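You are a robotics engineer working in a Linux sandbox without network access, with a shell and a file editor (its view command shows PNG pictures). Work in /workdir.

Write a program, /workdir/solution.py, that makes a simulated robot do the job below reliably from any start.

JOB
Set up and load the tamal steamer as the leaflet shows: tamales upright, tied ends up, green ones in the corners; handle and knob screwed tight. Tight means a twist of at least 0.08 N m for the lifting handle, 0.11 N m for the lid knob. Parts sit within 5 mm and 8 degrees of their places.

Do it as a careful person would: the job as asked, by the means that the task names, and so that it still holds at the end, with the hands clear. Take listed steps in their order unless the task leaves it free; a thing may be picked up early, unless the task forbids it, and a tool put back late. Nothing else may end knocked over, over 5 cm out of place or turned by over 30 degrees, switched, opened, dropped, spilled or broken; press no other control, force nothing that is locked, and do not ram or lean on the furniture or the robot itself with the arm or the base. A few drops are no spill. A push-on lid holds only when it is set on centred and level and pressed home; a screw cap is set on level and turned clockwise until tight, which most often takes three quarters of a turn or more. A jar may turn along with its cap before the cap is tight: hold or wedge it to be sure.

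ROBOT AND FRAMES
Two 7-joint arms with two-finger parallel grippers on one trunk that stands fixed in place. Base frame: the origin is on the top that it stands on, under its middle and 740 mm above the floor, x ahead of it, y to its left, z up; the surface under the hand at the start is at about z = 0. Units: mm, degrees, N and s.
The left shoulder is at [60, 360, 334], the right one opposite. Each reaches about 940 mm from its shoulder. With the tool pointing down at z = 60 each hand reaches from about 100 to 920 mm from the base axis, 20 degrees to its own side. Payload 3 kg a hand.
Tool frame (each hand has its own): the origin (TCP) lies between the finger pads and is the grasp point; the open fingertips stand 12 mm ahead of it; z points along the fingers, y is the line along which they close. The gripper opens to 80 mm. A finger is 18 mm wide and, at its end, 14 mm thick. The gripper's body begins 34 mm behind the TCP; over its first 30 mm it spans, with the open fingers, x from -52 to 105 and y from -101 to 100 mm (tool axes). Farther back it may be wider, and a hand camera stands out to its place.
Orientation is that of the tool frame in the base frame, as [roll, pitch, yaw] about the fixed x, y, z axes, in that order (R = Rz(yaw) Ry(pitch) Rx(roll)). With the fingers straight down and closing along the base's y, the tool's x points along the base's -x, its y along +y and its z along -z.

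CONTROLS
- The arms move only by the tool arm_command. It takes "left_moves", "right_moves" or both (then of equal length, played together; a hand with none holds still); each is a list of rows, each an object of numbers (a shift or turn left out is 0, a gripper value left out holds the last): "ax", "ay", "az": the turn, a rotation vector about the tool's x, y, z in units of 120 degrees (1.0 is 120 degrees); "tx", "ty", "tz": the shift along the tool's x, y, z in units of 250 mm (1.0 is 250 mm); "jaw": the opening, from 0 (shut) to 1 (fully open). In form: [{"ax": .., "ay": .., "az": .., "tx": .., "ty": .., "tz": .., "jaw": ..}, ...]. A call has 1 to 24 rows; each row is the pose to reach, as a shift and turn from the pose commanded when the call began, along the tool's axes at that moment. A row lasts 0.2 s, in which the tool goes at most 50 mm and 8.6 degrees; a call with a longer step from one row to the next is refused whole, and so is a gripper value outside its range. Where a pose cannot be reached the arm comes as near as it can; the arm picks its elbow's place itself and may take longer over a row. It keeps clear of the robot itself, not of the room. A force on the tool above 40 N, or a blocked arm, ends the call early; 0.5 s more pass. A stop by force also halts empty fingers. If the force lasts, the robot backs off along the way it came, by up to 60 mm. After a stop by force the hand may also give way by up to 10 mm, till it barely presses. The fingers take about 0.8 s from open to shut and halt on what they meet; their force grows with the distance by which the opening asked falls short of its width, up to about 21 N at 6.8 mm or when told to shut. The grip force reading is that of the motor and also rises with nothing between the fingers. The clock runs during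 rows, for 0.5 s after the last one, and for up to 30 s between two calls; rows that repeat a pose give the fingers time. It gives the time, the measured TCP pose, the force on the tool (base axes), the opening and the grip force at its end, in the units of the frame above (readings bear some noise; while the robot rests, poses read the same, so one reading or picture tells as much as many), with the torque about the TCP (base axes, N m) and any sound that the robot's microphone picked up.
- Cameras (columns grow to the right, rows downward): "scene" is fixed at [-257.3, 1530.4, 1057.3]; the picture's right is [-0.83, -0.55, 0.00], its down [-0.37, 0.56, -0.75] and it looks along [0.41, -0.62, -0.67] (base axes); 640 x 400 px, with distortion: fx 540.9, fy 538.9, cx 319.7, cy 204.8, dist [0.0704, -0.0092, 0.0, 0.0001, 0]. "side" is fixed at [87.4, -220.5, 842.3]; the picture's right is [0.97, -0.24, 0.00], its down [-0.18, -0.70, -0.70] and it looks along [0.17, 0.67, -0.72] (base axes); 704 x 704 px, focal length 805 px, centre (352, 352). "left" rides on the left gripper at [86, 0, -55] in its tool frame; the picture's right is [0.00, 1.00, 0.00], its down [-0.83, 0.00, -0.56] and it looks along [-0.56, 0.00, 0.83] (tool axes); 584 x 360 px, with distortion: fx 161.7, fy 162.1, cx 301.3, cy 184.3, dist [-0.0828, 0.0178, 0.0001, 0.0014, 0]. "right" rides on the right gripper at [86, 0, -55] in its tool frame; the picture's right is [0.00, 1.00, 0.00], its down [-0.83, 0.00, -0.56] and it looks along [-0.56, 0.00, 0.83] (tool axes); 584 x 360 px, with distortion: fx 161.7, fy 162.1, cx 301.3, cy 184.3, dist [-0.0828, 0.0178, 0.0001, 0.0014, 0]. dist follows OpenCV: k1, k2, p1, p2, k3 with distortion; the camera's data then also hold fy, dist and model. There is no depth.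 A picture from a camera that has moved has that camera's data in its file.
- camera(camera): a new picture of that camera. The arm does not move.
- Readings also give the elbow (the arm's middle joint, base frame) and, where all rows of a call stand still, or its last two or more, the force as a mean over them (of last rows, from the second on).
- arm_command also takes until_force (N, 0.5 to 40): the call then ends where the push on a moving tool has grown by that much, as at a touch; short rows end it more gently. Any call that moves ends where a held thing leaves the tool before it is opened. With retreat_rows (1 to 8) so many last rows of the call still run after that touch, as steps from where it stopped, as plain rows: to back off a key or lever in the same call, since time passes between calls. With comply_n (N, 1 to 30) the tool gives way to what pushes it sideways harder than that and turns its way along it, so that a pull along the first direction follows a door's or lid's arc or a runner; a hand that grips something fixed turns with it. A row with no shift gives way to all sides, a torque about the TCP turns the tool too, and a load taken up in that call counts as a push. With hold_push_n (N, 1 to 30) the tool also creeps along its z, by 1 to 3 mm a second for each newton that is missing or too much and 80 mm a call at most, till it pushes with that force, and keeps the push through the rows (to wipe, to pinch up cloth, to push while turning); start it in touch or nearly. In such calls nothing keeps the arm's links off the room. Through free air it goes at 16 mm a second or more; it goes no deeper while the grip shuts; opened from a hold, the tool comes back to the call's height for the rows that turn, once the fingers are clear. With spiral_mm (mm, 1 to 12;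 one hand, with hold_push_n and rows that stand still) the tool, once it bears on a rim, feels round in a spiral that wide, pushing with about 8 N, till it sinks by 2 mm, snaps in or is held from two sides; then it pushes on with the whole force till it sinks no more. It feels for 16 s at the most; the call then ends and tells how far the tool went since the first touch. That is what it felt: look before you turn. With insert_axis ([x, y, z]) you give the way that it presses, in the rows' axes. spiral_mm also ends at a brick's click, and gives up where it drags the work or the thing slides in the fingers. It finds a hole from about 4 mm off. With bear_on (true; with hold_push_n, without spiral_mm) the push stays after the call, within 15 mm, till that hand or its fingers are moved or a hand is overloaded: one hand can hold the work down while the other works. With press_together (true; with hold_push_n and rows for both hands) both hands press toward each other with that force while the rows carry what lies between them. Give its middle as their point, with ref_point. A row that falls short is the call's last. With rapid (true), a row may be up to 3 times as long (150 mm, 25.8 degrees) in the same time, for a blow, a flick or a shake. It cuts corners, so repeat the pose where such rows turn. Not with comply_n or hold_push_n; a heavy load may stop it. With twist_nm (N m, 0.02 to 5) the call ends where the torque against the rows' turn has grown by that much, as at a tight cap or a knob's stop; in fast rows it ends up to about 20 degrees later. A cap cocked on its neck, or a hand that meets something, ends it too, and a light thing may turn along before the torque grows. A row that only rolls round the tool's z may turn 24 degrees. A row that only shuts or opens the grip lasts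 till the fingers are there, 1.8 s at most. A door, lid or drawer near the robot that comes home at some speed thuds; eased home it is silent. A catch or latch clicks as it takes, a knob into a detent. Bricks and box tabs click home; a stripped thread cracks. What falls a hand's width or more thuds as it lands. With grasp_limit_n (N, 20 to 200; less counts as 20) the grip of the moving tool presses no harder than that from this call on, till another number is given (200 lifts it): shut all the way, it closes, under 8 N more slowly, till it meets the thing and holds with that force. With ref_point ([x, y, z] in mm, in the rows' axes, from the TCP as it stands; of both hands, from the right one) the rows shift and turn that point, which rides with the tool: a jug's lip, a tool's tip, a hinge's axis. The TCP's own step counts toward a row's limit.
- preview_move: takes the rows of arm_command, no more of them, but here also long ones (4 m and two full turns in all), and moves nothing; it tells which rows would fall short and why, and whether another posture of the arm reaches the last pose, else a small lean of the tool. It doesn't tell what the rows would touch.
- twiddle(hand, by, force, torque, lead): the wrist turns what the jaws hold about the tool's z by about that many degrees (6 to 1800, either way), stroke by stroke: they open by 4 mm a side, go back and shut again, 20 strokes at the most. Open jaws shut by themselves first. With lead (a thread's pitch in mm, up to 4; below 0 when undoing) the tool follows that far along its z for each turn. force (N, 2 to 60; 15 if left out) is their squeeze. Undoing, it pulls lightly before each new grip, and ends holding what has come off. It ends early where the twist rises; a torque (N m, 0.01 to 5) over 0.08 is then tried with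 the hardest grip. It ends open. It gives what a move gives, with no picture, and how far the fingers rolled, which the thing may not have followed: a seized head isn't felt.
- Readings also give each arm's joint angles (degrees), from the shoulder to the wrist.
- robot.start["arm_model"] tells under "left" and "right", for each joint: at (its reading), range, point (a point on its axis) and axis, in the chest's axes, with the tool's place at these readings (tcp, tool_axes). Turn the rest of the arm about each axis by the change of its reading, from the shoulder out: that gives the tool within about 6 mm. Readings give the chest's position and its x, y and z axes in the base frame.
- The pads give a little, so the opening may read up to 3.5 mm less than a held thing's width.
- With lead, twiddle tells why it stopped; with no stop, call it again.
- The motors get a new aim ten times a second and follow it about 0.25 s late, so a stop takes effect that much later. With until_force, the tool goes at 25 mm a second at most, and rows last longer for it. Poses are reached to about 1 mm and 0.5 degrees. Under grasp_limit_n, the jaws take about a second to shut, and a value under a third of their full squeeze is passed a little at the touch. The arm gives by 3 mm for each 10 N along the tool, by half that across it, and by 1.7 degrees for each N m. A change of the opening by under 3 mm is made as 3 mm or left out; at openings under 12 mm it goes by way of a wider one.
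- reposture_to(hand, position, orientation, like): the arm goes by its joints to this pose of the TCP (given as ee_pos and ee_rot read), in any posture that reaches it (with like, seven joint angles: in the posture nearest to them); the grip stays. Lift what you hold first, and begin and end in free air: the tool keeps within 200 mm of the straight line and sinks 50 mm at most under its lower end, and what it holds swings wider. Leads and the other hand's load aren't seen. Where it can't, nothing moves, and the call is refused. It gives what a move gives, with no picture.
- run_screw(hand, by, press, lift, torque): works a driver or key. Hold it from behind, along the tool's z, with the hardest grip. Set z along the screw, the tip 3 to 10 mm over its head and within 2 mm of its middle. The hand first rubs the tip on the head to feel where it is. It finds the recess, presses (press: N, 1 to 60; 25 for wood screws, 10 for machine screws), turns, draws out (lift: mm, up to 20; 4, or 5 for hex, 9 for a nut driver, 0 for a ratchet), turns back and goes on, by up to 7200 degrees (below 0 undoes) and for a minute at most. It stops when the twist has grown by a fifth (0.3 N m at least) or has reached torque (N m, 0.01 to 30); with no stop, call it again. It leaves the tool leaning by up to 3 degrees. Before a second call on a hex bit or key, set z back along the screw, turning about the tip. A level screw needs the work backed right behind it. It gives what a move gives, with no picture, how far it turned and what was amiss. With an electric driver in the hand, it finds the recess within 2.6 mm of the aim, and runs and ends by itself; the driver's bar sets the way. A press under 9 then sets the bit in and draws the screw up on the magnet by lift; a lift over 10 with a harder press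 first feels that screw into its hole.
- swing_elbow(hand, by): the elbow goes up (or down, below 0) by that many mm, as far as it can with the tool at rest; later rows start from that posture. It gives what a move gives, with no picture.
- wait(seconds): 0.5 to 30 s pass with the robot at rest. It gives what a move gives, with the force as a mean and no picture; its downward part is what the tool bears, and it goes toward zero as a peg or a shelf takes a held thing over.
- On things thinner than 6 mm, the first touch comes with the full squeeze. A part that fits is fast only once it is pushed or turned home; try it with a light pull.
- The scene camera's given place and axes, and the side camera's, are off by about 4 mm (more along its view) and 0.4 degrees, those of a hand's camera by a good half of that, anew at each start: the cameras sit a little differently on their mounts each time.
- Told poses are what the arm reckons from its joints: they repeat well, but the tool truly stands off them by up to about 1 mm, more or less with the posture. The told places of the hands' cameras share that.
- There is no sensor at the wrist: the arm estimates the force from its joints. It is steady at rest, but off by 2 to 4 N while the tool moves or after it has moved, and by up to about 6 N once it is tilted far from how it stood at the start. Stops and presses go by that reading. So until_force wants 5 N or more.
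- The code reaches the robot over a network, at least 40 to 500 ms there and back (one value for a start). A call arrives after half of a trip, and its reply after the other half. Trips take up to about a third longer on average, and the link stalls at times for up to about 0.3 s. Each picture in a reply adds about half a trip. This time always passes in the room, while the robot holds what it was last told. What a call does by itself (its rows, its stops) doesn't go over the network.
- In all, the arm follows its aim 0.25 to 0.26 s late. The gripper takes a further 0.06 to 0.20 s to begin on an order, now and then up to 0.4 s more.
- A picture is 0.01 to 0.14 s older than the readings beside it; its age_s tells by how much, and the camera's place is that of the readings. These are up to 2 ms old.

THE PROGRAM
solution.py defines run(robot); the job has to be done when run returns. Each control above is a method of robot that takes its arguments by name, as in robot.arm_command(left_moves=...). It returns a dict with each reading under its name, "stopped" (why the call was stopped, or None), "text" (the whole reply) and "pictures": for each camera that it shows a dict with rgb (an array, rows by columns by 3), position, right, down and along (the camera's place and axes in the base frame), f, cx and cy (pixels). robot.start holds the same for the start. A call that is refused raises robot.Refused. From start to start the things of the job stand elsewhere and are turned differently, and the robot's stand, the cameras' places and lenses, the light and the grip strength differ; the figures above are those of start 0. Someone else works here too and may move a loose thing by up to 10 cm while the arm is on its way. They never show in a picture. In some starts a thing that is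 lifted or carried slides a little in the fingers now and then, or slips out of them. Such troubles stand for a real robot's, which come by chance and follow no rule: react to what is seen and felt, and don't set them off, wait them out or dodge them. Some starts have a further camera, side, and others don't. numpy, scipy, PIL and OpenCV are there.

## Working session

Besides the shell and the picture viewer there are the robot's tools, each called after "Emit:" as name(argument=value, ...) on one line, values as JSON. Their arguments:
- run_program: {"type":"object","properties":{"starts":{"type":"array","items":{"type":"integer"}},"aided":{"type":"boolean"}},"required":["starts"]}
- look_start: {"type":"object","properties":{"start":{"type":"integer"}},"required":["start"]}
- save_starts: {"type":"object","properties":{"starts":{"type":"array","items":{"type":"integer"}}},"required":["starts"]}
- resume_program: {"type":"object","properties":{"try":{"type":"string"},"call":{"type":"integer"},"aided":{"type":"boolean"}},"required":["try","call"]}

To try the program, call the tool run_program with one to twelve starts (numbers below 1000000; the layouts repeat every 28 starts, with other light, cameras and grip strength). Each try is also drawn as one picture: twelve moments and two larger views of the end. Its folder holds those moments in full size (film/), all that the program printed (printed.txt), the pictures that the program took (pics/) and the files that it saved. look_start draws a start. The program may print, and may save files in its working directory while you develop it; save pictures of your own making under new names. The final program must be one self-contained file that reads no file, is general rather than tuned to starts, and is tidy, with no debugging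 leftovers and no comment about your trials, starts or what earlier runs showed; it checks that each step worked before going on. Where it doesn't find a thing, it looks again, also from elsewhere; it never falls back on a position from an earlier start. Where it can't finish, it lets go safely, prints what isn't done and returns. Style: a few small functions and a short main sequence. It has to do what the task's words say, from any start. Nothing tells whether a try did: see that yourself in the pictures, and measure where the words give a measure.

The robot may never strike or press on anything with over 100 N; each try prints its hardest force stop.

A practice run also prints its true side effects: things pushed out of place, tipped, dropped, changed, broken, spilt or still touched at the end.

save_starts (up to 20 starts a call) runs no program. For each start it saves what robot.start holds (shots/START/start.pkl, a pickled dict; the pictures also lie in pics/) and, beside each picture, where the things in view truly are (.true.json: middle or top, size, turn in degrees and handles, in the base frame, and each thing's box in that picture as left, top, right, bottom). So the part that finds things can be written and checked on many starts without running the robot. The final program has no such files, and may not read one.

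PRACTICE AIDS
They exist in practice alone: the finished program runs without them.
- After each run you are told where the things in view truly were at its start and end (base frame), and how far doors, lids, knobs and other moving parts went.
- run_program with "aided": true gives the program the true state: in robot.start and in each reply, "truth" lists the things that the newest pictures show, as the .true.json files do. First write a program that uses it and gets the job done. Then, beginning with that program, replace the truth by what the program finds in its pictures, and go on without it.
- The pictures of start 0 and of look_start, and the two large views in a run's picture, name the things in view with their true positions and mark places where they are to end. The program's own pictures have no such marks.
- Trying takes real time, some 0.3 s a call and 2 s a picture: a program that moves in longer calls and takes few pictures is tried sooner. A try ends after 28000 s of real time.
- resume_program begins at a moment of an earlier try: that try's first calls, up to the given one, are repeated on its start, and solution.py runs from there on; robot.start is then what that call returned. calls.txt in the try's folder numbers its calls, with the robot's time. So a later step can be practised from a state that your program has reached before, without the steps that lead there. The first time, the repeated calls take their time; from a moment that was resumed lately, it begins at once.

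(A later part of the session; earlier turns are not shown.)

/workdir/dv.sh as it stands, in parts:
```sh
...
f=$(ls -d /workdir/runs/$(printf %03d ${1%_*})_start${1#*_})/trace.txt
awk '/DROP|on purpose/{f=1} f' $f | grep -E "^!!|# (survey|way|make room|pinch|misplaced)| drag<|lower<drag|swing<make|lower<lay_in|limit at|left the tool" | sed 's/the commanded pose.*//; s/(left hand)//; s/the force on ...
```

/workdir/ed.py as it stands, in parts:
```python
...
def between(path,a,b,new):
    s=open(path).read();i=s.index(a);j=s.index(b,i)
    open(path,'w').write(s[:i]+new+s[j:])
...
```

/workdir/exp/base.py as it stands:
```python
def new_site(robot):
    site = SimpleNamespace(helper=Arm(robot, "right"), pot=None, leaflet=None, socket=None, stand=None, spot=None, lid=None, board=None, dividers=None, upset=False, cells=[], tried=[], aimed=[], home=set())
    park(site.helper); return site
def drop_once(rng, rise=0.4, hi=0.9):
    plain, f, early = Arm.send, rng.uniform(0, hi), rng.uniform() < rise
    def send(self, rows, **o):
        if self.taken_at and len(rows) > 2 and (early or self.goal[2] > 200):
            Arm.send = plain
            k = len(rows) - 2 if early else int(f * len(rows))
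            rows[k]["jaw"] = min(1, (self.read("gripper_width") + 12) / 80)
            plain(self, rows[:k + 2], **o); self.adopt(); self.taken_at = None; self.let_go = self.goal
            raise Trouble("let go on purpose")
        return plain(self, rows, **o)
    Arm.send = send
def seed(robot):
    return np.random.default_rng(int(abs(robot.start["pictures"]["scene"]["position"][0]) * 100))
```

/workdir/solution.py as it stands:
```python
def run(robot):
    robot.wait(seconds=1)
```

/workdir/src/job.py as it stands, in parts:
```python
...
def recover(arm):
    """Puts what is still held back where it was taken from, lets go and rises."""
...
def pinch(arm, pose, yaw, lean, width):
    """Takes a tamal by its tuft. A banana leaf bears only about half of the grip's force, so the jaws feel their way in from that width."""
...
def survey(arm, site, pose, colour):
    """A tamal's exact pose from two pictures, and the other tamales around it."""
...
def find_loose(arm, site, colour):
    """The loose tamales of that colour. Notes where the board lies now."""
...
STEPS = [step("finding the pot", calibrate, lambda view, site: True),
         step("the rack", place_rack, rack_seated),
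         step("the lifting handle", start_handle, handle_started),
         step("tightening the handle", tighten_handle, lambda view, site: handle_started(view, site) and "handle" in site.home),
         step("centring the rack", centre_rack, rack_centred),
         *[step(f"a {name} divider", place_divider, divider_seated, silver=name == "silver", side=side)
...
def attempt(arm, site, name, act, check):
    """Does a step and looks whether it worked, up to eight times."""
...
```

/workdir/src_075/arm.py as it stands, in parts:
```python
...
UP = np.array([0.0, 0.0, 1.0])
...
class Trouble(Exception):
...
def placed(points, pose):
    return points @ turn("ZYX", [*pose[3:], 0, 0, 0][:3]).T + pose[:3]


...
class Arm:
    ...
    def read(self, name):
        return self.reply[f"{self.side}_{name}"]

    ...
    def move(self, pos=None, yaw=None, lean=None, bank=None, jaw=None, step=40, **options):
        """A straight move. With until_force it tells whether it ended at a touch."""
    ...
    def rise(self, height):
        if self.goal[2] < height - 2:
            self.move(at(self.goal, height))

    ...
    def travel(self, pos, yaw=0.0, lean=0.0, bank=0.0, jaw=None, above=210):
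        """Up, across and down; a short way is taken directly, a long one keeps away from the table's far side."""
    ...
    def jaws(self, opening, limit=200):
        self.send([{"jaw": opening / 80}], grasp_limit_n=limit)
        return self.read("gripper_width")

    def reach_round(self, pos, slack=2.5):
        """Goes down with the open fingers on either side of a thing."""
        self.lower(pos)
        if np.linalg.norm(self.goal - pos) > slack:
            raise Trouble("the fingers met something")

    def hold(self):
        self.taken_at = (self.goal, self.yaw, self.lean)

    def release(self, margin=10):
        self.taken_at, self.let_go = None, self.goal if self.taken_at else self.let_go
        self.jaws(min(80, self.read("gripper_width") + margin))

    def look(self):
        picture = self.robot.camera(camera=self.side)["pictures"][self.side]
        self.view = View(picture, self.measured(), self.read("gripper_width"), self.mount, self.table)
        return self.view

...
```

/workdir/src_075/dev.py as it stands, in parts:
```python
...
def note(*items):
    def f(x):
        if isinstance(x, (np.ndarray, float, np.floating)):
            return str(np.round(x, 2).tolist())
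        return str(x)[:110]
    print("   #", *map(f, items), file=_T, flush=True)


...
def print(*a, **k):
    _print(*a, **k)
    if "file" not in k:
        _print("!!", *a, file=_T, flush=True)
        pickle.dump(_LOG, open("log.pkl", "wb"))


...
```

```bash
cd /workdir; awk '/DROP 1/{f=1} f' runs/077_start27/trace.txt | grep -E "pinch|reach_round" | sed 's/ T [-0-9.]*//; s/ q [-0-9,]*//' | cut -c1-120 | head -24; sed -n 1,140p src/see.py
```

```text
563 l travel<pinch n12 395.3,439.1,139.9 y-90 l30 F -1.6,-1.0,1.1 w 39.5 0.0
564 l travel<pinch n1 395.3,439.5,114.5 y-90 l30 F -1.9,-2.2,1.2 w 39.5 0.1
566 l lower<reach_round n5 395.4,439.4,89.2 y-90 l30 F -1.2,-0.4,0.6 w 39.5 0.0
567 l jaws<pinch n1 395.3,439.5,89.0 y-90 l30 F -2.5,-0.6,1.3 w 23.5 0.1
   # pinch 23.85 23.5 0.1
569 l jaws<pinch n1 395.2,439.5,88.9 y-90 l30 F -2.5,-0.6,1.3 w 27.5 0.0
570 l jaws<pinch n1 395.2,439.5,88.9 y-90 l30 F -2.5,-0.6,1.3 w 23.5 0.1
   # pinch 21.71 23.5 0.1
571 l jaws<pinch n1 395.3,439.5,88.9 y-90 l30 F -2.5,-0.7,1.4 w 23.5 0.0
572 l jaws<pinch n1 395.2,439.5,88.8 y-90 l30 F -2.4,-0.6,1.3 w 19.5 0.0
   # pinch 19.57 19.5 0.0
574 l jaws<pinch n1 395.2,439.5,88.8 y-90 l30 F -2.4,-0.8,1.3 w 23.5 0.1
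576 l jaws<pinch n1 395.2,439.5,89.7 y-90 l30 F -2.7,-1.1,1.1 w 16.5 0.0
   # pinch 17.42 16.5 0.0
577 l jaws<pinch n1 395.2,439.5,89.6 y-90 l30 F -2.6,-1.1,1.1 w 21.5 0.2
578 l jaws<pinch n1 395.2,439.5,89.6 y-90 l30 F -2.6,-1.0,1.2 w 17.5 0.0
   # pinch 15.27 17.5 0.0
579 l jaws<pinch n1 395.2,439.5,89.5 y-90 l30 F -2.6,-1.1,1.0 w 18.5 0.1
580 l jaws<pinch n1 395.2,439.5,89.5 y-90 l30 F -2.5,-1.1,1.0 w 14.5 0.0
   # pinch 13.12 14.5 0.0
582 l jaws<pinch n1 395.2,439.5,89.5 y-90 l30 F -2.6,-1.1,1.3 w 17.5 0.0
584 l jaws<pinch n1 395.2,439.5,89.4 y-90 l30 F -2.6,-1.0,1.1 w 12.5 0.0
   # pinch 10.97 12.5 0.0
585 l jaws<pinch n1 395.2,439.5,89.3 y-90 l30 F -2.6,-1.1,1.2 w 15.5 0.1
# Pictures

def ramp(value, zero, one):
    return np.clip((value - zero) / (one - zero), 0, 1)


def sample(image, pixels):
    pixels = np.asarray(pixels, np.float32).reshape(len(pixels), -1, 2)
    return cv2.remap(image, pixels, None, cv2.INTER_LINEAR, borderMode=cv2.BORDER_CONSTANT)


class View:
    """One picture of the hand camera, with colours relative to the table's."""

    def __init__(self, picture, tool, opening, mount, table):
        self.picture, self.tool = picture, tool
        self.matrix = np.array([[picture["f"], 0, picture["cx"]], [0, picture["fy"], picture["cy"]], [0, 0, 1.0]])
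        self.remount(mount)
        self.r, self.g, self.b = cv2.split(np.float32(np.asarray(picture["rgb"]) / table))
        self.free = np.zeros_like(self.r)
        self.free[2:int(picture["cy"] + 0.72 * picture["fy"]), 2:-2] = 1
        for side in (1, -1):
            for part in FINGER:
                corners = self.project(tool[0] + ((part + [0, opening / 2, 0]) * [1, side, 1]) @ tool[1].T)
                cv2.fillConvexPoly(self.free, cv2.convexHull(np.int32(corners.round())), 0)

    def remount(self, mount):
        told = np.array([self.picture[axis] for axis in ("right", "down", "along")], float)
        self.place = self.picture["position"] + mount[:3] @ told
        self.axes = Rotation.from_rotvec(mount[3:], degrees=True).as_matrix() @ told

    def flat(self, points):
        seen = (points - self.place) @ self.axes.T
        return np.clip(seen[..., :2] / np.maximum(seen[..., 2:], 1e-3), -4, 4)

    def project(self, points):
        x, y = np.moveaxis(self.flat(points), -1, 0)
        k1, k2, p1, p2, k3 = self.picture["dist"]
        rr = x * x + y * y
        gain = 1 + rr * (k1 + rr * (k2 + rr * k3))
        bent = [x * gain + 2 * p1 * x * y + p2 * (rr + 2 * x * x), y * gain + p1 * (rr + 2 * y * y) + 2 * p2 * x * y]
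        return np.stack(bent, -1) * self.matrix.diagonal()[:2] + self.matrix[:2, 2]

    def plan(self, feature, centre, half, pitch=1.0):
        """The feature as seen from straight above on the level of centre, and the place of each cell."""
        ticks = np.arange(-int(half / pitch), int(half / pitch) + 1) * pitch
        points = np.stack(np.meshgrid(ticks, ticks, [0.0], indexing="ij"), -1)[:, :, 0] + centre[:3]
        return sample(feature, self.project(points)), points

    def values(self, feature, points):
        return sample(feature, self.project(points))


def table_colour(view):
    colours = np.asarray(view.picture["rgb"])[view.free > 0]
    low, high = np.percentile(colours.sum(1), (55, 85))
    return np.median(colours[(colours.sum(1) >= low) & (colours.sum(1) <= high)], 0)


def ratio(low, high):
    return (low + 0.02) / (high + 0.02)


def blue(view):
    return ramp(ratio(view.r, view.b), 0.8, 0.55) * ramp(ratio(view.g, view.b), 1.0, 0.85)


def red(view):
    return ramp(ratio(view.g, view.r), 0.6, 0.45)


def green(view):
    leaf = ramp(ratio(view.r, view.g), 1.0, 0.88) * ramp(ratio(view.b, view.g), 0.9, 0.75)
    return cv2.morphologyEx(leaf, cv2.MORPH_CLOSE, np.ones((7, 7), np.uint8))


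def yellowish(view):
    return ratio(view.g, view.r) - ratio(view.b, view.g)


def corn(view):
    hue, yellow = ratio(view.g, view.r), cv2.blur(yellowish(view), (3, 3))
    return ramp(yellow - np.percentile(yellow[view.free > 0], 60), 0.06, 0.11) * ramp(hue, 0.68, 0.75) * ramp(hue, 1.2, 1.1)


def wood(view):
    return ramp(ratio(view.b, view.r), 0.8, 0.65) * ramp(ratio(view.g, view.r), 0.92, 0.84) * (1 - red(view))


def brightness(view):
    return np.maximum(view.r, view.b) / np.percentile(view.g[view.free > 0], 75)


def black(view):
    return ramp(brightness(view), 0.6, 0.4)


def glossy_black(view):
    around = cv2.morphologyEx(cv2.blur(view.g, (3, 3)), cv2.MORPH_CLOSE, np.ones((55, 55)))
    sheen = np.maximum(ramp(view.g / around, 0.85, 0.72), ramp(brightness(view), 0.95, 0.8) * ramp(ratio(view.b, view.r), 1.02, 1.1))
    return np.maximum(black(view), sheen * ramp(ratio(view.b, view.r), 0.8, 0.9)) * (1 - blue(view))


def soot(view):
    return ramp(view.g / np.percentile(view.g[view.free > 0], 75), 0.6, 0.22) * ramp(abs(view.r - view.b) / (view.g + 0.25), 0.32, 0.2)


def dark(view):
    return ramp(brightness(view), 0.8, 0.65)


def thin_dark(image, size):
    around = cv2.morphologyEx(image, cv2.MORPH_CLOSE, cv2.getStructuringElement(cv2.MORPH_ELLIPSE, (size, size)))
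    return (around - image) / (around + 0.05)


def silvery(view):
    tint = cv2.blur(ratio(view.b, view.r), (3, 3))
    steel = np.maximum(ramp(tint, 1.02, 1.07), ramp(view.g, 0.85, 0.6)).clip(0.6) * ramp(tint, 0.75, 0.9) * ramp(tint, 3.0, 2.2)
    holes = cv2.morphologyEx(np.float32(thin_dark(view.g, 5) > 0.12), cv2.MORPH_CLOSE, np.ones((13, 13)))
    return steel * (1 - cv2.morphologyEx(holes, cv2.MORPH_OPEN, np.ones((13, 13))))


def dim(view):
    return -view.r


def unblue(view):
    return view.r - 0.3 * view.b


def leafy(view):
    return 2.5 * (2 * view.g - view.r - view.b)


def outline(view, solids, pose):
    """Model points on the visible silhouette of convex solids, with their outward directions in the picture."""
    flats = [np.float32(view.flat(placed(solid, pose))) for solid in solids]
    orders = [cv2.convexHull(flat, returnPoints=False)[:, 0] for flat in flats]
    points, normals = [], []
```

```bash
cd /workdir; awk '/DROP 1/{f=1} f' runs/077_start27/trace.txt | grep -E "look|close|survey" | grep -v " l " | head -8 | tr '\n' ' '; sed -n 140,420p src/see.py
```

```text
   look 60    look 61    # close [400.26, 442.18, 49.0, -90.0, -90.0, 0.0]    look 62    # close [400.62, 435.77, 49.0, -90.0, -90.0, 0.0]    look 63    # close [400.55, 437.3, 49.0, -90.0, -90.0, 0.0]    look 64     points, normals = [], []
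    for k, solid in enumerate(solids):
        loop = solid[np.r_[orders[k], orders[k][0]]]
        length = np.r_[0, np.cumsum(np.linalg.norm(np.diff(view.project(placed(loop, pose)), axis=0), axis=1))]
        marks = np.arange(0, length[-1], max(1.5, length[-1] / 300))
        here, ahead = (np.stack([np.interp(marks + d, length, c) for c in loop.T], 1) for d in (0, 0.3))
        pixels = view.project(placed(here, pose))
        along = view.project(placed(ahead, pose)) - pixels
        keep = sample(view.free, pixels)[:, 0] > 0.99
        for other in set(range(len(solids))) - {k}:
            hull = flats[other][orders[other]]
            keep &= [cv2.pointPolygonTest(hull, tuple(p), True) < -0.004 for p in view.flat(placed(here, pose))]
        points.append(here[keep])
        normals.append((along[:, ::-1] * [1, -1] / (np.linalg.norm(along, axis=1, keepdims=True) + 1e-9))[keep])
    return np.vstack(points), np.vstack(normals)


def steepest_drop(feature, pixels, normals, reach):
    offsets = np.arange(-reach, reach + 0.1, 0.25)
    rays = pixels[:, None] + offsets[:, None] * normals[:, None]
    drop = sample(feature, rays - 0.75 * normals[:, None]) - sample(feature, rays + 0.75 * normals[:, None])
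    best = np.argmax(drop * np.exp(-0.5 * (offsets / reach) ** 2), 1)
    weight = np.maximum(drop, 0) ** 3 * (abs(offsets - offsets[best, None]) <= 1.25) + 1e-12
    return (weight * offsets).sum(1) / weight.sum(1), drop[np.arange(len(drop)), best]


def fit(views, edge, solids, pose, free=(0, 1), reaches=(7, 4, 2.5)):
    """Lays a model's silhouette on the places where the edge feature drops. Gives the pose and the share that agrees."""
    pose, free, features = np.array(pose, float), list(free), [edge(view) for view in views]
    for reach in reaches:
        outlines = [outline(view, solids, pose) for view in views]
        if min(len(points) for points, _ in outlines) < 20:
            return pose, 0.0

        def pixels():
            return [view.project(placed(points, pose)) for view, (points, _) in zip(views, outlines)]

        def misses(values):
            pose[free] = values[1:]
            return ((np.vstack(pixels()) - before) * np.vstack(normals)).sum(1) + values[0] - offset

        before, normals, guess = np.vstack(pixels()), [normal for _, normal in outlines], np.r_[0, pose[free]]
        offset, drop = np.hstack([steepest_drop(*ray, reach) for ray in zip(features, pixels(), normals)])
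        sure = ramp(drop, 0.02, max(0.05, np.median(drop)))
        best = least_squares(lambda v: np.r_[sure * misses(v), 2 * v[0], 0.02 * (v - guess)], guess, loss="cauchy", f_scale=reach / 6)
        agreed = np.mean((abs(misses(best.x)) < 1.2) & (drop > 0.03))
    return pose, agreed


def template(solid_list, yaw, pitch):
    """Weights that reward a band inside a model's outline, seen from above, and punish one outside it."""
    half = int(max(np.linalg.norm(solid[:, :2], axis=1).max() for solid in solid_list) / pitch) + 8
    shape = np.zeros((2 * half + 1, 2 * half + 1), np.uint8)
    for solid in solid_list:
        corners = placed(solid, [0, 0, 0, yaw])[:, 1::-1] / pitch + half
        cv2.fillConvexPoly(shape, cv2.convexHull(np.int32(corners.round())), 1)
    inside, outside = (cv2.distanceTransform(side, cv2.DIST_L2, 3) for side in (shape, 1 - shape))
    inside, outside = (inside > 1) & (inside < 9), (outside > 1) & (outside < 6)
    return inside / inside.sum() - outside / outside.sum()


def candidates(view, thing, near, half, pitch=2.0):
    """Poses at which the thing's colour fills its outline, the best first."""
    mask, points = view.plan(thing.colour(view) * view.free, at(near, near[2] + thing.level), half + 110, pitch)
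    scores = np.array([cv2.filter2D(mask, -1, template(thing.rough, yaw, pitch), borderType=cv2.BORDER_CONSTANT) for yaw in thing.yaws])
    best = scores.max(0) * (np.abs(points[..., :2] - near[:2]).max(2) <= half)
    for _ in range(8):
        cell = np.unravel_index(np.argmax(best), best.shape)
        if best[cell] < 0.4:
            return
        yield np.r_[at(points[cell], near[2]), thing.yaws[np.argmax(scores[(slice(None), *cell)])]]
        best[np.linalg.norm(points - points[cell], axis=2) < 42] = 0


def crispest(view, thing, pose):
    """The place near the pose where the outline lies on sharp edges all round, which a shadow's doesn't."""
    points, normals = outline(view, thing.solids, pose)
    if len(points) < 20:
        return pose
    shifts = box((-27, 27), (-27, 27), (0, 0), 1.5)
    pixels, feature = view.project(placed(points, pose) + shifts[:, None]), thing.edge(view)
    drop = sample(feature, pixels - 1.5 * normals) - sample(feature, pixels + 1.5 * normals)
    return pose + np.r_[shifts[np.argmax(np.percentile(drop, 30, axis=1))], 0]


def find_all(view, thing, near, half):
    """Poses at which the thing's outline fits the picture and each of its solids shows its colour."""
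    free = (0, 1, 3) if len(thing.yaws) > 1 else (0, 1)
    colour, found = thing.colour(view), []
    for guess in candidates(view, thing, near, half):
        pose, agreed = fit([view], thing.edge, thing.solids, crispest(view, thing, guess) if thing is KNOB else guess, free)
        filled = min(view.values(colour, placed((solid + solid.mean(0)) / 2, pose)).mean() for solid in thing.solids)
        if agreed > thing.agreement and filled > 0.55 and all(apart(pose, other) > 30 for other in found):
            found.append(pose)
    return found


def crispness(view, feature, solids, pose):
    """How much the feature drops across the outline; a patch of shade has no sharp one."""
    points, normals = outline(view, solids, pose)
    inner, outer = (sample(feature, view.project(placed(points, pose)) + way * normals) for way in (-2, 2))
    return np.median(inner - outer)


def find_tamales(view, near, half, colour):
    """The middles of the tamales of that colour, with x toward the tuft."""
    lying = find_all(view, tamal(colour, False), at(near, 24), half + 40)
    upright = []
    for pose in [pose for level in (0, BOARD) for pose in find_all(view, tamal(colour, True), at(near, level), half)]:
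        alone = all(apart(pose, other) > 65 for other in lying) and all(apart(pose, other) > 30 for other in upright)
        upright += [pose] * int(alone and crispness(view, yellowish(view), UPRIGHT, pose) > 0.065)
    return [np.r_[pose, 0, 0] for pose in lying] + [np.r_[pose[:3] + 49 * UP, -90, -90, 0] for pose in upright]


def stands(pose):
    return pose[4] < -60


def refine_tamal(views, pose):
    """Two views give a tamal's height and the tilt of a lying one."""
    edge, free = (yellowish, (0, 1, 2)) if stands(pose) else (leafy, (0, 1, 2, 3, 4))
    return fit(views, edge, LYING, pose, free, (7, 5, 3, 2.5))[0]


def lying_on_pot(view, pot, colour):
    found = find_all(view, tamal(colour, False), at(pot, 100), 90)
    return [np.r_[pose, 0, 0] for pose in found if view.values(colour(view), placed(0.8 * LYING[0], pose)).mean() > 0.8]


def find_misplaced(views, pot, loaded, colour):
    """A tamal that lies on the pot, or else one that stands in it apart from the loaded ones: all views show its tuft at one place."""
    for view in views:
        for pose in lying_on_pot(view, pot, colour):
            return refine_tamal(views, pose)
    masks, points = zip(*[view.plan(colour(view), at(pot, 117), 80) for view in views])
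    common = np.min(masks, 0) * np.all([apart(points[0].T, pose).T > 22 for pose in loaded], 0) * (apart(points[0].T, pot).T < 85)
    share = cv2.GaussianBlur(np.float32(common), (0, 0), 7)
    return np.r_[at(points[0].reshape(-1, 3)[np.argmax(share)], RACK_SEAT + 49), -90, -90, 0] if share.max() > 0.4 else None


def plumb_lean(view, colour):
    """The tool's lean at which a tamal that may have sagged in the fingers hangs plumb, from where its base shows."""
    angles, (pos, rot) = np.arange(-10, 80), view.tool
    rims = np.array([box((10, 10), (-8, 8), (89, 89), 4) @ (rot @ turn("y", angle)).T for angle in angles])
    covered = np.cumsum(view.values(colour(view), pos + rims).mean(1) - 0.4)
    if covered.max() < 4 or np.argmax(covered) == len(angles) - 1:
        raise Trouble("the tamal does not hang in the fingers as it should")
    return -float(angles[np.argmax(covered)])


def find_board(view, near):
    """The pose of the largest wooden patch, if it has the board's size."""
    mask, points = view.plan(wood(view) * view.free, at(near, BOARD), 330, 2.0)
    labels = cv2.connectedComponents(cv2.morphologyEx(np.uint8(mask > 0.5), cv2.MORPH_OPEN, np.ones((3, 3))))[1]
    patch = points[labels == np.argmax(np.bincount(labels.ravel(), labels.ravel() > 0))]
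    middle, sides, angle = cv2.minAreaRect(np.float32(patch[:, :2]))
    return np.r_[middle, 0, wrap(angle, 0, 90)] if 250 < min(sides) and max(sides) < 320 else None


def find_pot(view, near, half):
    """The pot's middle from its rim, and its yaw from its two grips."""
    bars = np.array([[side * x, y, 81.4] for side in (1, -1) for x, y in [(120, -14), (120, 0), (120, 14), (111, 27), (111, -27)]])
    lines = thin_dark(view.r, 11) * view.free
    for pose in [near] * (len(near) == 4) + list(candidates(view, POT, at(near, 0), half)):
        pose = fit([view], dim, POT.rough, pose)[0]
        match = [view.values(lines, placed(bars, np.r_[pose[:3], yaw])).mean() for yaw in range(-90, 90)]
        pose, agreed = fit([view], dim, POT.solids, np.r_[pose[:3], np.argmax(match) - 90], (0, 1, 3), (4, 2.5, 2.5))
        if max(match) > 0.25 and agreed > 0.5:
            return pose
    return None


def find_lid(view, near, half):
    """The lid by its outline and its bare boss; from close by, the boss gives the middle."""
    for pose in find_all(view, LID, near, half):
        if view.values(blue(view), placed(circle(4, 58), pose)).mean() < 0.6 < view.values(blue(view), placed(circle(25, 53), pose)).mean():
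            centre, agreed = fit([view], unblue, BOSS, pose, reaches=(6, 3, 2))
            return centre if agreed > 0.6 else pose
    return None


def find_leaflet(view, near, half):
    """The near corner of the leaflet's foot, from the blue disc that is printed there."""
    places = at(near, 33) + box((-half, half), (-half, half), (0, 0), 4)
    inside, outside = (view.values(blue(view), places[:, None] + circle(radius, 0, 16) @ turn("y", -59).T).mean(1) for radius in (20, 33))
    return places[np.argmax(inside - outside)] - [20, 85, 33] if max(inside - outside) > 0.7 else None


def stands_free(view, pose, radius, z):
    return view.values(black(view) + 1 - view.free, placed(circle(radius, z), pose)).mean() < 0.4


def find_handle(view, near, half):
    """The handle in its wooden socket, or right where it is expected."""
    for pose in find_all(view, HANDLE, at(near, 0), half):
        in_socket = view.values(wood(view), placed(circle(15, 8), pose)).mean() > 0.25 and apart(pose, SHOULDER) > 300
        if stands_free(view, pose, 26, 68) and (in_socket or half < 150 and apart(pose, near) < 15):
            return pose
    return None


def find_knob(view, near, half):
    for pose in find_all(view, KNOB, near, half):
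        on_lid = view.values(blue(view), placed(circle(24, 20), pose)).mean() > 0.2
        if crispness(view, -np.log(view.r + 0.02), KNOB_SOLIDS, pose) > 0.55 and stands_free(view, pose, 34, 20) and not on_lid:
            return pose
    return None


def find_stand(view, near, half):
    """The middle of the two red dividers in their stand."""
    for pose in candidates(view, RED_PAIR, at(near, 0), half):
        pose, agreed = fit([view], RED_PAIR.edge, RED_PAIR.solids, pose, (0, 1, 3), (10, 7, 4, 2.5))
        if agreed > 0.4:
            return pose
    return None


def find_top_edge(view, near, silver):
    """A standing divider seen from right above: a bright line with two slots, or a red line with two ends."""
    feature = view.g if silver else view.r - view.g
    stations, across = np.arange(-40, 41, 2.0) * (1 if silver else 1.6), np.arange(-12, 12.1, 0.25)
    grid = np.stack(np.meshgrid(stations, across, [0.0], indexing="ij"), -1)[:, :, 0]
    strip = view.values(feature, placed(grid, near))
    ridge = cv2.blur(strip, (9, 1)) - np.maximum(*(np.roll(cv2.blur(strip, (9, 1)), shift, 1) for shift in (14, -14)))
    offsets = across[16:-16][np.argmax(ridge[:, 16:-16], 1)]
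    line = least_squares(lambda v: v[0] + v[1] * stations - offsets, [np.median(offsets), 0], loss="cauchy", f_scale=0.4)
    if np.mean(abs(line.fun) < 1) < 0.7:
        return None
    pose = np.r_[placed(np.array([0, line.x[0], 0]), near), near[3] + np.degrees(line.x[1])]
    ticks, shifts = np.arange(-100, 100.1, 0.25), np.arange(-14, 14.01, 0.1)
    profile = cv2.GaussianBlur(view.values(feature, placed(np.outer(ticks, [1, 0, 0]), pose)), (1, 9), 0)[:, 0]
    level = np.log(np.maximum(profile, 0) + 0.1)
    marks = [(19, 0.5), (23.5, -1), (28, 0.5)] if silver else [(75, 1), (77, -1)]
    score = sum(weight * np.interp(shifts + side * x, ticks, level) for x, weight in marks for side in (1, -1))
    if score.max() < 0.25:
        return None
    weight = np.maximum(score - 0.7 * score.max(), 0) * (abs(shifts - shifts[np.argmax(score)]) < 2.5)
    return np.r_[pose[:3] + heading(pose[3]) * np.average(shifts, weights=weight), pose[3]]


def bare_side(view, pose):
    """The direction across a lying divider in which the table looks most like the table farther off."""
    def colour(points):
        return np.median(view.values(np.log(np.dstack([view.r, view.g, view.b]) + 0.1), placed(points, pose[:4])), 0)

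    side = min((1, -1), key=lambda side: abs(colour(box((-60, 60), (38, 50), (0, 0), 6) * [1, side, 1]) - colour(circle(125, 0))).sum())
    return side * heading(pose[3] + 90)


def guess_rack(view, near, half):
    """The pose and apparent scale at which the rack's rings of holes cover most dark spots."""
    grey, points = view.plan(view.g, near, half + 75)
    spots = view.plan(view.free, near, half + 75)[0] * thin_dark(grey, 9)
    options = []
    for scale in np.arange(0.92, 1.07, 0.02):
        radius = np.hypot(*np.mgrid[-75:76, -75:76]) / scale
        kernel = np.cos((radius - 21.2) * 2 * np.pi / 13.7) * (radius > 14.4) * (radius < 69.2)
        score = cv2.filter2D(spots, -1, kernel, borderType=cv2.BORDER_CONSTANT)
        options.append((score.max(), scale, np.argmax(score)))
    _, scale, cell = max(options)
    poses = [np.r_[points.reshape(-1, 3)[cell], yaw] for yaw in range(180)]
    return max(poses, key=lambda p: sample(spots, (placed(scale * HOLES, p) - points[0, 0])[:, 1::-1]).sum()), scale


def find_rack(view, near, half):
    """The rack's pose, with the numbers and the pixels of the holes that were seen."""
    pose, scale = guess_rack(view, near, half)
    values = np.r_[pose[[0, 1, 3]], scale]
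    patch = box((-4, 4), (-4, 4), (0, 0), 0.5)
    patch = patch[np.linalg.norm(patch, axis=1) < 4.2]

    def holes(v):
        return placed(v[3] * HOLES, [v[0], v[1], near[2], v[2]])

    for _ in range(3):
        cells = holes(values)[:, None] + patch
        grey = view.values(view.g, cells)
        weight = np.maximum(np.percentile(grey, 45, axis=1, keepdims=True) - grey, 1e-6)
        found = (cells * weight[..., None]).sum(1) / weight.sum(1)[:, None]
        good = (grey.min(1) < 0.94 * np.percentile(grey, 75, axis=1)) & (view.values(view.free, cells).min(1) > 0.99)
```

```bash
cd /workdir; python3 lg.py 77_27 60 63 64; sed -n 420,577p src/see.py
```

```text
        good = (grey.min(1) < 0.94 * np.percentile(grey, 75, axis=1)) & (view.values(view.free, cells).min(1) > 0.99)
        if good.sum() < 30:
            return None
        values = least_squares(lambda v: (holes(v) - found)[good].ravel(), values, loss="cauchy", f_scale=0.4).x
    good &= np.linalg.norm(holes(values) - found, axis=1) < 1.2
    pose[[0, 1, 3]] = values[:3]
    return (pose, good, view.project(found[good])) if good.sum() >= (50 if half > 150 else 30) else None


def rack_pose(view, near, half):
    sighting = find_rack(view, near, half)
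    return sighting and sighting[0]


def solve_mount(views, sightings):
    """The camera's error on its mount that makes all sightings of the rack agree."""
    pose = sightings[-1][0]

    def misses(values):
        holes = placed(HOLES, [values[6], values[7], pose[2], values[8]])
        errors = [0.3 * values[:3], 3 * values[3:6]]
        for view, (own, good, pixels) in zip(views, sightings):
            view.remount(values[:6])
            twin = holes if np.cos(np.radians(own[3] - pose[3])) > 0 else 2 * holes.mean(0) - holes
            errors.append((view.project(twin[good]) - pixels).ravel())
        return np.concatenate(errors)

    best = least_squares(misses, np.r_[np.zeros(6), pose[[0, 1, 3]]], loss="soft_l1", f_scale=0.3)
    return best.x[:6], np.median(abs(misses(best.x)))


def behind_pot(view, points, pot):
    share = (98 - points[..., 2:]) / (view.place[2] - points[..., 2:])
    inside = [np.linalg.norm((p - pot[:3])[..., :2], axis=-1) < 93 for p in (points, points + share * (view.place - points))]
    return (share[..., 0] > 0) & (inside[0] != inside[1])


def facing(view, poses):
    """Axes for a turned part: z is its own, x lies across the line of sight, and y shows in the picture the same way as z."""
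    axis, sight = turn("ZYX", poses[:, 3:])[..., 2], poses[:, :3] - view.place
    across = np.cross(axis, sight)
    across /= np.linalg.norm(across, axis=1, keepdims=True)
    return np.stack([across, np.cross(axis, across) * np.sign((axis * sight).sum(1, keepdims=True)), axis], 1)


def match(views, layers, stray, poses, margin, pot):
    """How well each pose puts the thing's edges where its colour ends, and its marks on narrow streaks."""
    probes, own = np.vstack([stray.marks, stray.edges]), turn("ZYX", poses[:, 3:]).transpose(0, 2, 1)
    total, count, edge = 0, 1, np.arange(len(probes)) >= len(stray.marks)
    for view, layer in zip(views, layers):
        axes = facing(view, poses) if stray.turned else own
        points, out = probes[:, :3] @ axes + poses[:, None, :3], probes[:, 3:] @ axes
        deep, inner, outer = (view.values(layer, points + way * out) for way in (
            np.where(edge, -7 - margin, -5)[:, None], np.where(edge, -margin, 0)[:, None], np.where(edge, margin, 5)[:, None]))
        step, inside, across = (np.linalg.norm((one - other)[..., :3], axis=2) for one, other in [(inner, outer), (inner, deep), (deep, outer)])
        plain = 0.2 * (1 - outer[..., 3]) + 0.8 * np.tanh(4 * step) * (1 - 0.7 * np.tanh(3 * inside))
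        border = inner[..., 3] * (deep[..., 3] * (1 - 0.5 * outer[..., 3]) * np.tanh(step / 1.5) if stray.turned else plain)
        streak = np.tanh(4 * (np.minimum(step, inside) - across).clip(0))
        seen = view.values(view.free, points) * ~behind_pot(view, points, pot)
        total, count = total + seen * np.where(edge, border, streak), count + seen
    streaks = (total / count)[:, ~edge].sum(1) / 2 * (margin < 4 or stray.turned)
    sunk = np.minimum(poses[:, 2] + (own[..., 2] @ stray.body[::3].T).min(1), 0)
    return (total / count)[:, edge].mean(1) * (1 + streaks) * (1 + 0.06 * stray.turned * own[:, 2, 2]) + 0.05 * sunk


def find_stray(views, stray, near, pot, possible):
    """The pose of a thing that may lie anyhow, and its match: many unlike guesses are improved by ever smaller random steps."""
    layers = [np.dstack([np.log(np.dstack([view.r, view.g, view.b]) + 0.1), stray.colour(view)]) for view in views]
    random = np.random.default_rng()
    poses = np.r_[at(near, 50), 0, 0, 0] + random.uniform(-1, 1, (32000, 6)) * [130, 130, 50, 90, 40, 90]
    for margin, keep in zip(np.geomspace(10, 2.3 if stray.turned else 1.3, 32), np.geomspace(1200, 8, 32).astype(int)):
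        scores = match(views, layers, stray, poses, margin, pot) * possible(poses)
        poses = poses[np.argsort(-scores)]
        cells = np.c_[poses[:, :5] // 20, poses[:, 5] % 180 // 45]
        best = poses[np.sort(np.unique(cells, axis=0, return_index=True)[1])[:keep]]
        sizes = np.linspace(0, margin, 1000 // keep + 3)[:, None, None] * [1, 1, 1, 1, 1, 2.5]
        poses = np.vstack([*(best + sizes * random.normal(size=(len(sizes), *best.shape))), best + [0, 0, 0, 0, 0, 180]])
    return best[0], scores.max()


# The parts, in millimetres

BOARD, RACK_TOP, RACK_SEAT, LID_SEAT = 14.0, 20.2, 24.4, 90.0
LID_TRIM = np.array([-0.4, -0.3, 0.0])
Thing = namedtuple("Thing", "solids rough level colour edge yaws agreement", defaults=[[0], 0.6])

FINGER = [box((-10, 10), (-1, 16), (-10, 13)), np.vstack([box((-11, 11), (0, 20), (-8, -4)), box((-14, 14), (10, 44), (-34, -30))])]
HOLES = np.vstack([circle(21.2 + 13.7 * ring, 0, 10 + 6 * ring) for ring in range(4)])
POT_BODY = [lathe((90, 2), (94.2, 96.4), (91.8, 98.8), count=96)]
POT_GRIPS = [tube([side * x0, y0, 81.4], [side * x1, y1, 81.4], 3.3) for side in (1, -1)
             for x0, y0, x1, y1 in [(95, 27.5, 112, 27.5), (95, -27.5, 112, -27.5), (120, -19.5, 120, 19.5)]]
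LID_SOLIDS = [lathe((86, 0), (96, 8.4), (96, 11.4)), lathe((85.3, 12), (85.3, 42.8), (10, 54))]
BOSS = [lathe((8.7, 56.2), (8.7, 58.2)), lathe((2.2, 55), (2.2, 68))]
HANDLE_HEAD = [lathe((11.7, 55.5), (11.7, 72.4), (8.7, 76))]
KNOB_SOLIDS = [lathe((10.7, 0), (10.7, 14)), lathe((16.5, 15.4), (16.5, 26), (15, 27.5))]
RED_PLATES = [box((-76, 76), (y - 1.5, y + 1.5), (25, 60)) for y in (-17, 17)]
UPRIGHT = [lathe((15.8, 0), (18.1, 5), (18.6, 42), (17.8, 57), (15.8, 67), (8.4, 79), count=24, flatten=0.85),
           lathe((8.4, 79), (13, 97.5), count=24, flatten=0.82)]
LYING = [solid[:, ::-1] + [-49, 0, 0] for solid in UPRIGHT]

HAND = np.vstack([box((-32, 32), (-101, 101), (-100, -34), 8.5), box((-52, -32), (-20, 20), (-90, -38), 8.5),
                  box((69, 116), (-21, 21), (-86, -43), 8.5), lathe(*[(50, z) for z in range(-290, -99, 19)])])
FINGER_CORE = np.vstack([box((-9, 9), (0, 14), (-26, 9), 8), box((-11, 11), (14, 28), (-34, -26), 8)])
ROOM = [circle(102, 450) + at(SHOULDER, 0), box((WALL - 15, 1200), (-400, 1200), (0, 900))]
POT_ROOM = [tube(one, other, 2.5) for one, other in zip(circle(93, 101), np.roll(circle(93, 101), 1, 0))]
POT_ROOM += [circle(92, RACK_SEAT), circle(12, 120), box((95, 124), (-31, 31), (0, 90)), box((-124, -95), (-31, 31), (0, 90))]
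LEAFLET = [box((0.6 * z + 6, 300), (-4, 450), (z, z + 5)) for z in range(0, 450, 5)]
STAND = [box((-56, 56), (-102, 34), (0, 6)), box((-56, -40), (-102, 34), (0, 22)), box((40, 56), (-102, 34), (0, 22))]
BOARD_ROOM = [box((-131, 131), (-141, 141), (0, BOARD + 4))]
SOCKET = [box((-17, 17), (-17, 17), (0, 24))]
TAMAL_ROOM = [tube([x, 0, 0], [x, 0, 0], radius) for x, radius in [(-32, 18), (-5, 18), (16, 15), (38, 12)]]

POT = Thing(POT_BODY + POT_GRIPS, POT_BODY, 97, blue, dim)
LID = Thing(LID_SOLIDS, LID_SOLIDS[1:], 43, blue, dim)
HANDLE = Thing(HANDLE_HEAD, HANDLE_HEAD, 68, dark, dim)
KNOB = Thing(KNOB_SOLIDS, KNOB_SOLIDS, 22, glossy_black, dim, agreement=0.8)
FITTED_KNOB = Thing(KNOB_SOLIDS, KNOB_SOLIDS, 22, lambda view: 1 - blue(view), lambda view: -blue(view))
RED_PAIR = Thing(RED_PLATES, [np.vstack(RED_PLATES)], 55, red, lambda view: view.r - 1.5 * view.g, range(-90, 90, 6))


# For a thing that may lie anyhow: edges and marks are points with the way across them; grips are a point, the axis to close
# along (on a turned part, across), the width and the slack in degrees; within `topple` degrees of upright it can be let go.
Stray = namedtuple("Stray", "colour body edges marks grips enough topple turned", defaults=[0, False])


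def divider(silver):
    half = 84.5 if silver else 76
    stations = np.linspace(-half + 10, half - 10, 9)
    edges = [[x, 27 * side, 0, 0, side, 0] for x in stations for side in (1, -1)]
    edges += [[half * side, y, 0, side, 0, 0] for y in (-18, -6, 6, 18) for side in (1, -1)]
    slots = [[x, y, 0, 1, 0, 0] for x in (-23.5, 23.5) for y in (6, 13, 20)]
    grips = [([x, 0, 0], 1, 54, 16) for x in stations] + [([x, y, 0], 2, 3, 40) for x in stations[::2] for y in (-17, 17)]
    return Stray(silvery if silver else red, box((-half, half), (-27, 27), (0, 0), 6), edges, slots, grips, 0.4)


def rim(radius, z, end, angles):
    """Edges of a turned part's upper (1) or lower (-1) end, at these angles to either side of its middle."""
    ways = [(side * np.sin(angle), end * np.cos(angle)) for angle in np.radians(angles) for side in (1, -1)]
    return [[radius * x, radius * y, z, x, y, y] for x, y in ways]


STRAY_HANDLE = Stray(soot, lathe((8, -64), (8, -56), (5.5, -45), (5.5, -25), (11.7, -10), (11.7, 0), (11.7, 10), count=12),
                     rim(11.2, 8.5, 1, (18, 54)) + rim(11.7, 4, 1, [90]) + rim(11.7, -10, -1, [50]) + rim(11.7, -6, -1, [90]),
                     [[0, 0, z, 2.2, 0, 0] for z in (-58, -44, -30, -19)], [([0, 0, 0], 2, 23.3, 4), ([0, 0, -30], 2, 11, 30)], 0.88, 6, True)
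STRAY_KNOB = Stray(soot, lathe((10.7, -21), (10.7, -12), (16.5, -6), (16.5, 6), count=12),
                   rim(16.2, 5.5, 1, (15, 45, 80)) + rim(16.5, -5.6, -1, (55, 85)) + rim(10.7, -21, -1, (20, 60)) + rim(10.7, -15, -1, [90]),
                   np.zeros((0, 6)), [([0, 0, 0], 2, 32.5, 10), ([0, 0, -15], 2, 21.4, 15)], 0.4, 22, True)
STRAY_LID = Stray(blue, lathe((86, 0), (96, 10), (85, 26), (85, 43), (60, 46), (35, 50), (9, 54), count=36),
                  rim(85.3, 43, 1, (10, 30, 50, 70)) + rim(96, 9, -1, (10, 30, 50, 70)),
                  [[0, 0, 57, *3 * heading(angle)] for angle in range(0, 180, 30)], [([0, 0, 71.5], 2, 5.2, 5)], 0.7, 6, True)


def tamal(colour, upright):
    if upright:
        return Thing(UPRIGHT, UPRIGHT, 60, colour, yellowish, [20, 70], 0.4)
    return Thing(LYING, LYING, 3, colour, leafy, range(-180, 180, 10))
```

View /workdir/v/a.png

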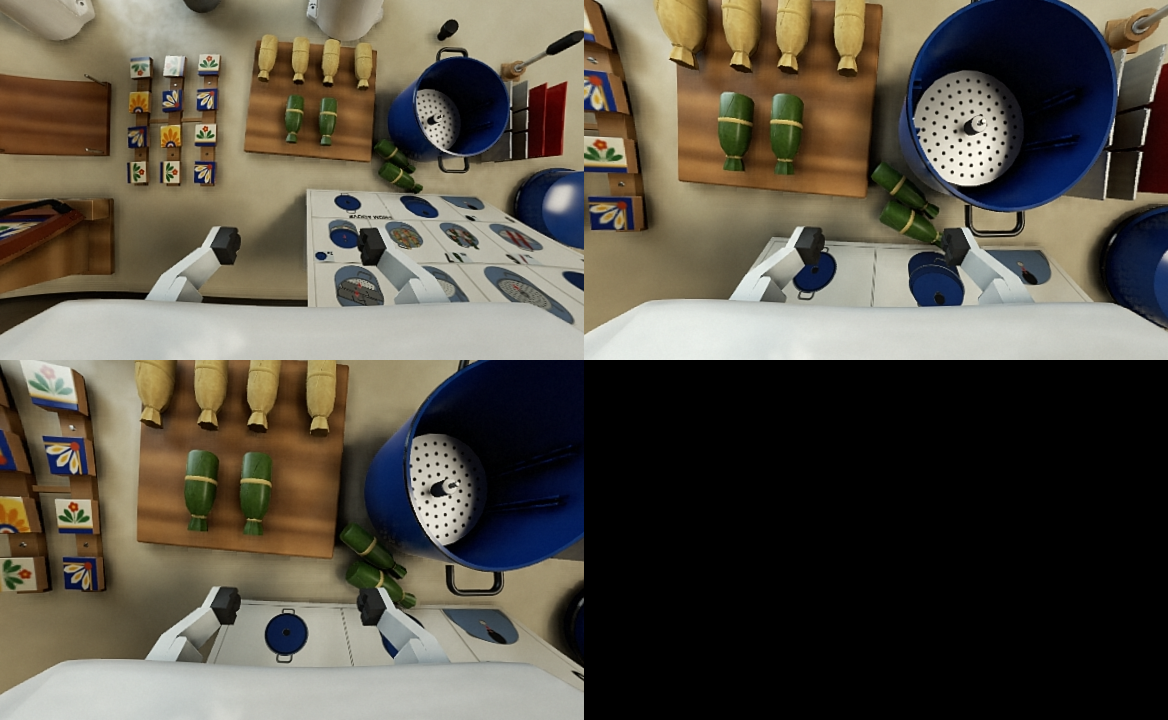

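```bash
cd /workdir; cat cov2.py; cat exp/e20.py; cat build.py; cat ed.py
```

```text
from cov import *
import lg
G=lg.make_room.__globals__;G['note']=lambda *a:None
class M:
    goal=np.zeros(3)
    def __getattr__(s,n): return lambda *a,**k:None
_sw=G['swing']
def sim(s,p):
    s.aimed=[];path=[p.copy()]
    def sw(arm,h,pose,end,side):
        ok=_sw(M(),h,pose,end,side)
        if ok: p[:4]+=np.r_[20*end*(heading(p[3]-38*end*side)-heading(p[3])),-38*end*side]
        return ok
    def dr(arm,pos,att,shift,press):
        h=relief(s);b=lambda q:buried(h,placed(box((-44,44),(-9,9),(-6,-6),6),q)).mean()
        b0=b(p[:4])
        for k in range(10):
            q=p[:4]+np.r_[shift/10,0]
            if b(q)>b0+0.1: break
            p[:4]=q
    G['swing'],G['drag']=sw,dr
    for n in range(8):
        W=SQUARE_WAYS if n<2 else ALL_WAYS
        if way_to_grip(relief(s),p,W): return n,path
        try: make_room(M(),s,p.copy(),[],W)
        except Trouble: return -1,path
        path.append(p.copy())
    return -2,path
if __name__=='__main__':
    t=time.time();R=[];im=np.full((800,800,3),255,np.uint8);cv2.circle(im,(400,400),93,(200,0,0),1)
    for s,h,p in samples(int(sys.argv[1]),1,200):
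        n,path=sim(s,p);R.append(n)
        P=[np.int32([400+q[0]-s.pot[0],400-q[1]+s.pot[1]]) for q in path];c=(0,0,255) if n==-1 else (200,0,200) if n==-2 else (0,170,0)
        if n:
            u=np.int32(12*heading(-path[0][3])[:2]);cv2.arrowedLine(im,tuple(P[0]-u),tuple(P[0]+u),c,2,tipLength=.3);cv2.polylines(im,[np.array(P)],False,c,1)
    print(time.time()-t,dict(zip(*[x.tolist() for x in np.unique(R,return_counts=True)])));cv2.imwrite('v/a.png',im)
def drop_at(rng, phase):
    plain = Arm.send; count = [0]
    def send(self, rows, **o):
        if self.taken_at and len(rows) > 3 and self.side == "left":
            count[0] += 1
            if count[0] > phase:
                Arm.send = plain
                k = int(rng.uniform(0.1, 0.8) * len(rows))
                rows[k]["jaw"] = min(1, (self.read("gripper_width") + 10) / 80)
                plain(self, rows[:k + 3], **o); self.adopt(); self.taken_at = None; self.let_go = self.goal
                raise Trouble(f"let go on purpose {phase}")
        return plain(self, rows, **o)
    Arm.send = send
    return plain
def _run(robot):
    arm = Arm(robot, "left"); site = new_site(robot); rng = seed(robot)
    drops = list(rng.choice(range(9, 17), 3, replace=False))
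    for k, d in enumerate(STEPS):
        plain = drop_at(rng, int(rng.choice([1, 2, 4, 5, 5, 6, 6, 7]))) if k in drops else Arm.send
        if not attempt(arm, site, *d): print("FAILED", k); break
        Arm.send = plain
import sys,re
parts=[open(f'/workdir/src/{n}.py').read().strip('\n') for n in ('arm','see','job')]
text='\n\n\n'.join(parts)+'\n'
if sys.argv[1:2]==['final']:
    text=''.join(l for l in text.splitlines(True) if not l.strip().startswith('note('))
else:
    text+=open('/workdir/src/dev.py').read()+'\n'+'\n'.join(sys.argv[1:])+'\n'
open('/workdir/solution.py','w').write(text)
compile(text,'solution.py','exec');print(len(text.splitlines()),'lines')
def sub(path, pairs):
    s=open(path).read()
    for a,b in pairs:
        assert s.count(a)==1,(a,s.count(a))
        s=s.replace(a,b)
    open(path,'w').write(s)
def between(path,a,b,new):
    s=open(path).read();i=s.index(a);j=s.index(b,i)
    open(path,'w').write(s[:i]+new+s[j:])
A,S,J='src/arm.py','src/see.py','src/job.py'
```

```bash
cd /workdir; cat > /tmp/p.py <<'E'
from ed import *
between(J,'def pinch(','def lay_in_lane','''def pinch(arm, pos, yaw, lean, widths):
    """Tries one width after the other. A banana leaf bears only about half of the grip's force, so the jaws go just a little farther."""
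    arm.travel(pos + 25 * UP, yaw, lean, jaw=widths[0] + 18, above=max(140, pos[2] + 50))
    arm.reach_round(pos, slack=8)
    for width in widths:
        held = arm.jaws(width - np.clip(72 / arm.strength, 2.15, 2.9), limit=20)
        note("pinch", width, held, arm.read("grip_force"))
        if arm.read("grip_force") > 6 and held < width + 8:
            return arm.hold()
        arm.jaws(widths[0] + 8)
    raise Trouble("the grip missed")


''')
E
PYTHONPATH=. python3 /tmp/p.py
cat > exp/e29.py <<'E'
def _run(robot):
    arm = Arm(robot, "left"); site = new_site(robot); rng = seed(robot)
    attempt(arm, site, *STEPS[0]); attempt(arm, site, *STEPS[1])
    for colour, k, along in [(green, 0, -5), (green, 1, -32), (corn, 0, -5), (corn, 1, -32)]:
        row = sorted(find_loose(arm, site, colour), key=lambda p: p[1])
        pose, others = survey(arm, site, row[k], colour)
        p = placed(np.array([along, 0, 0.]), pose) + 2 * UP
        try:
            pinch(arm, p, pose[3], 15, (35.3, 30))
            arm.move(p + 60 * UP, step=15); arm.look(); arm.move(p + [0, 0, 2], step=8); arm.release(16); arm.rise(140)
        except Trouble as e:
            print("Trouble", e); recover(arm)
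E
python3 build.py "$(cat exp/base.py exp/e29.py)"
```

```text
1692 lines
```

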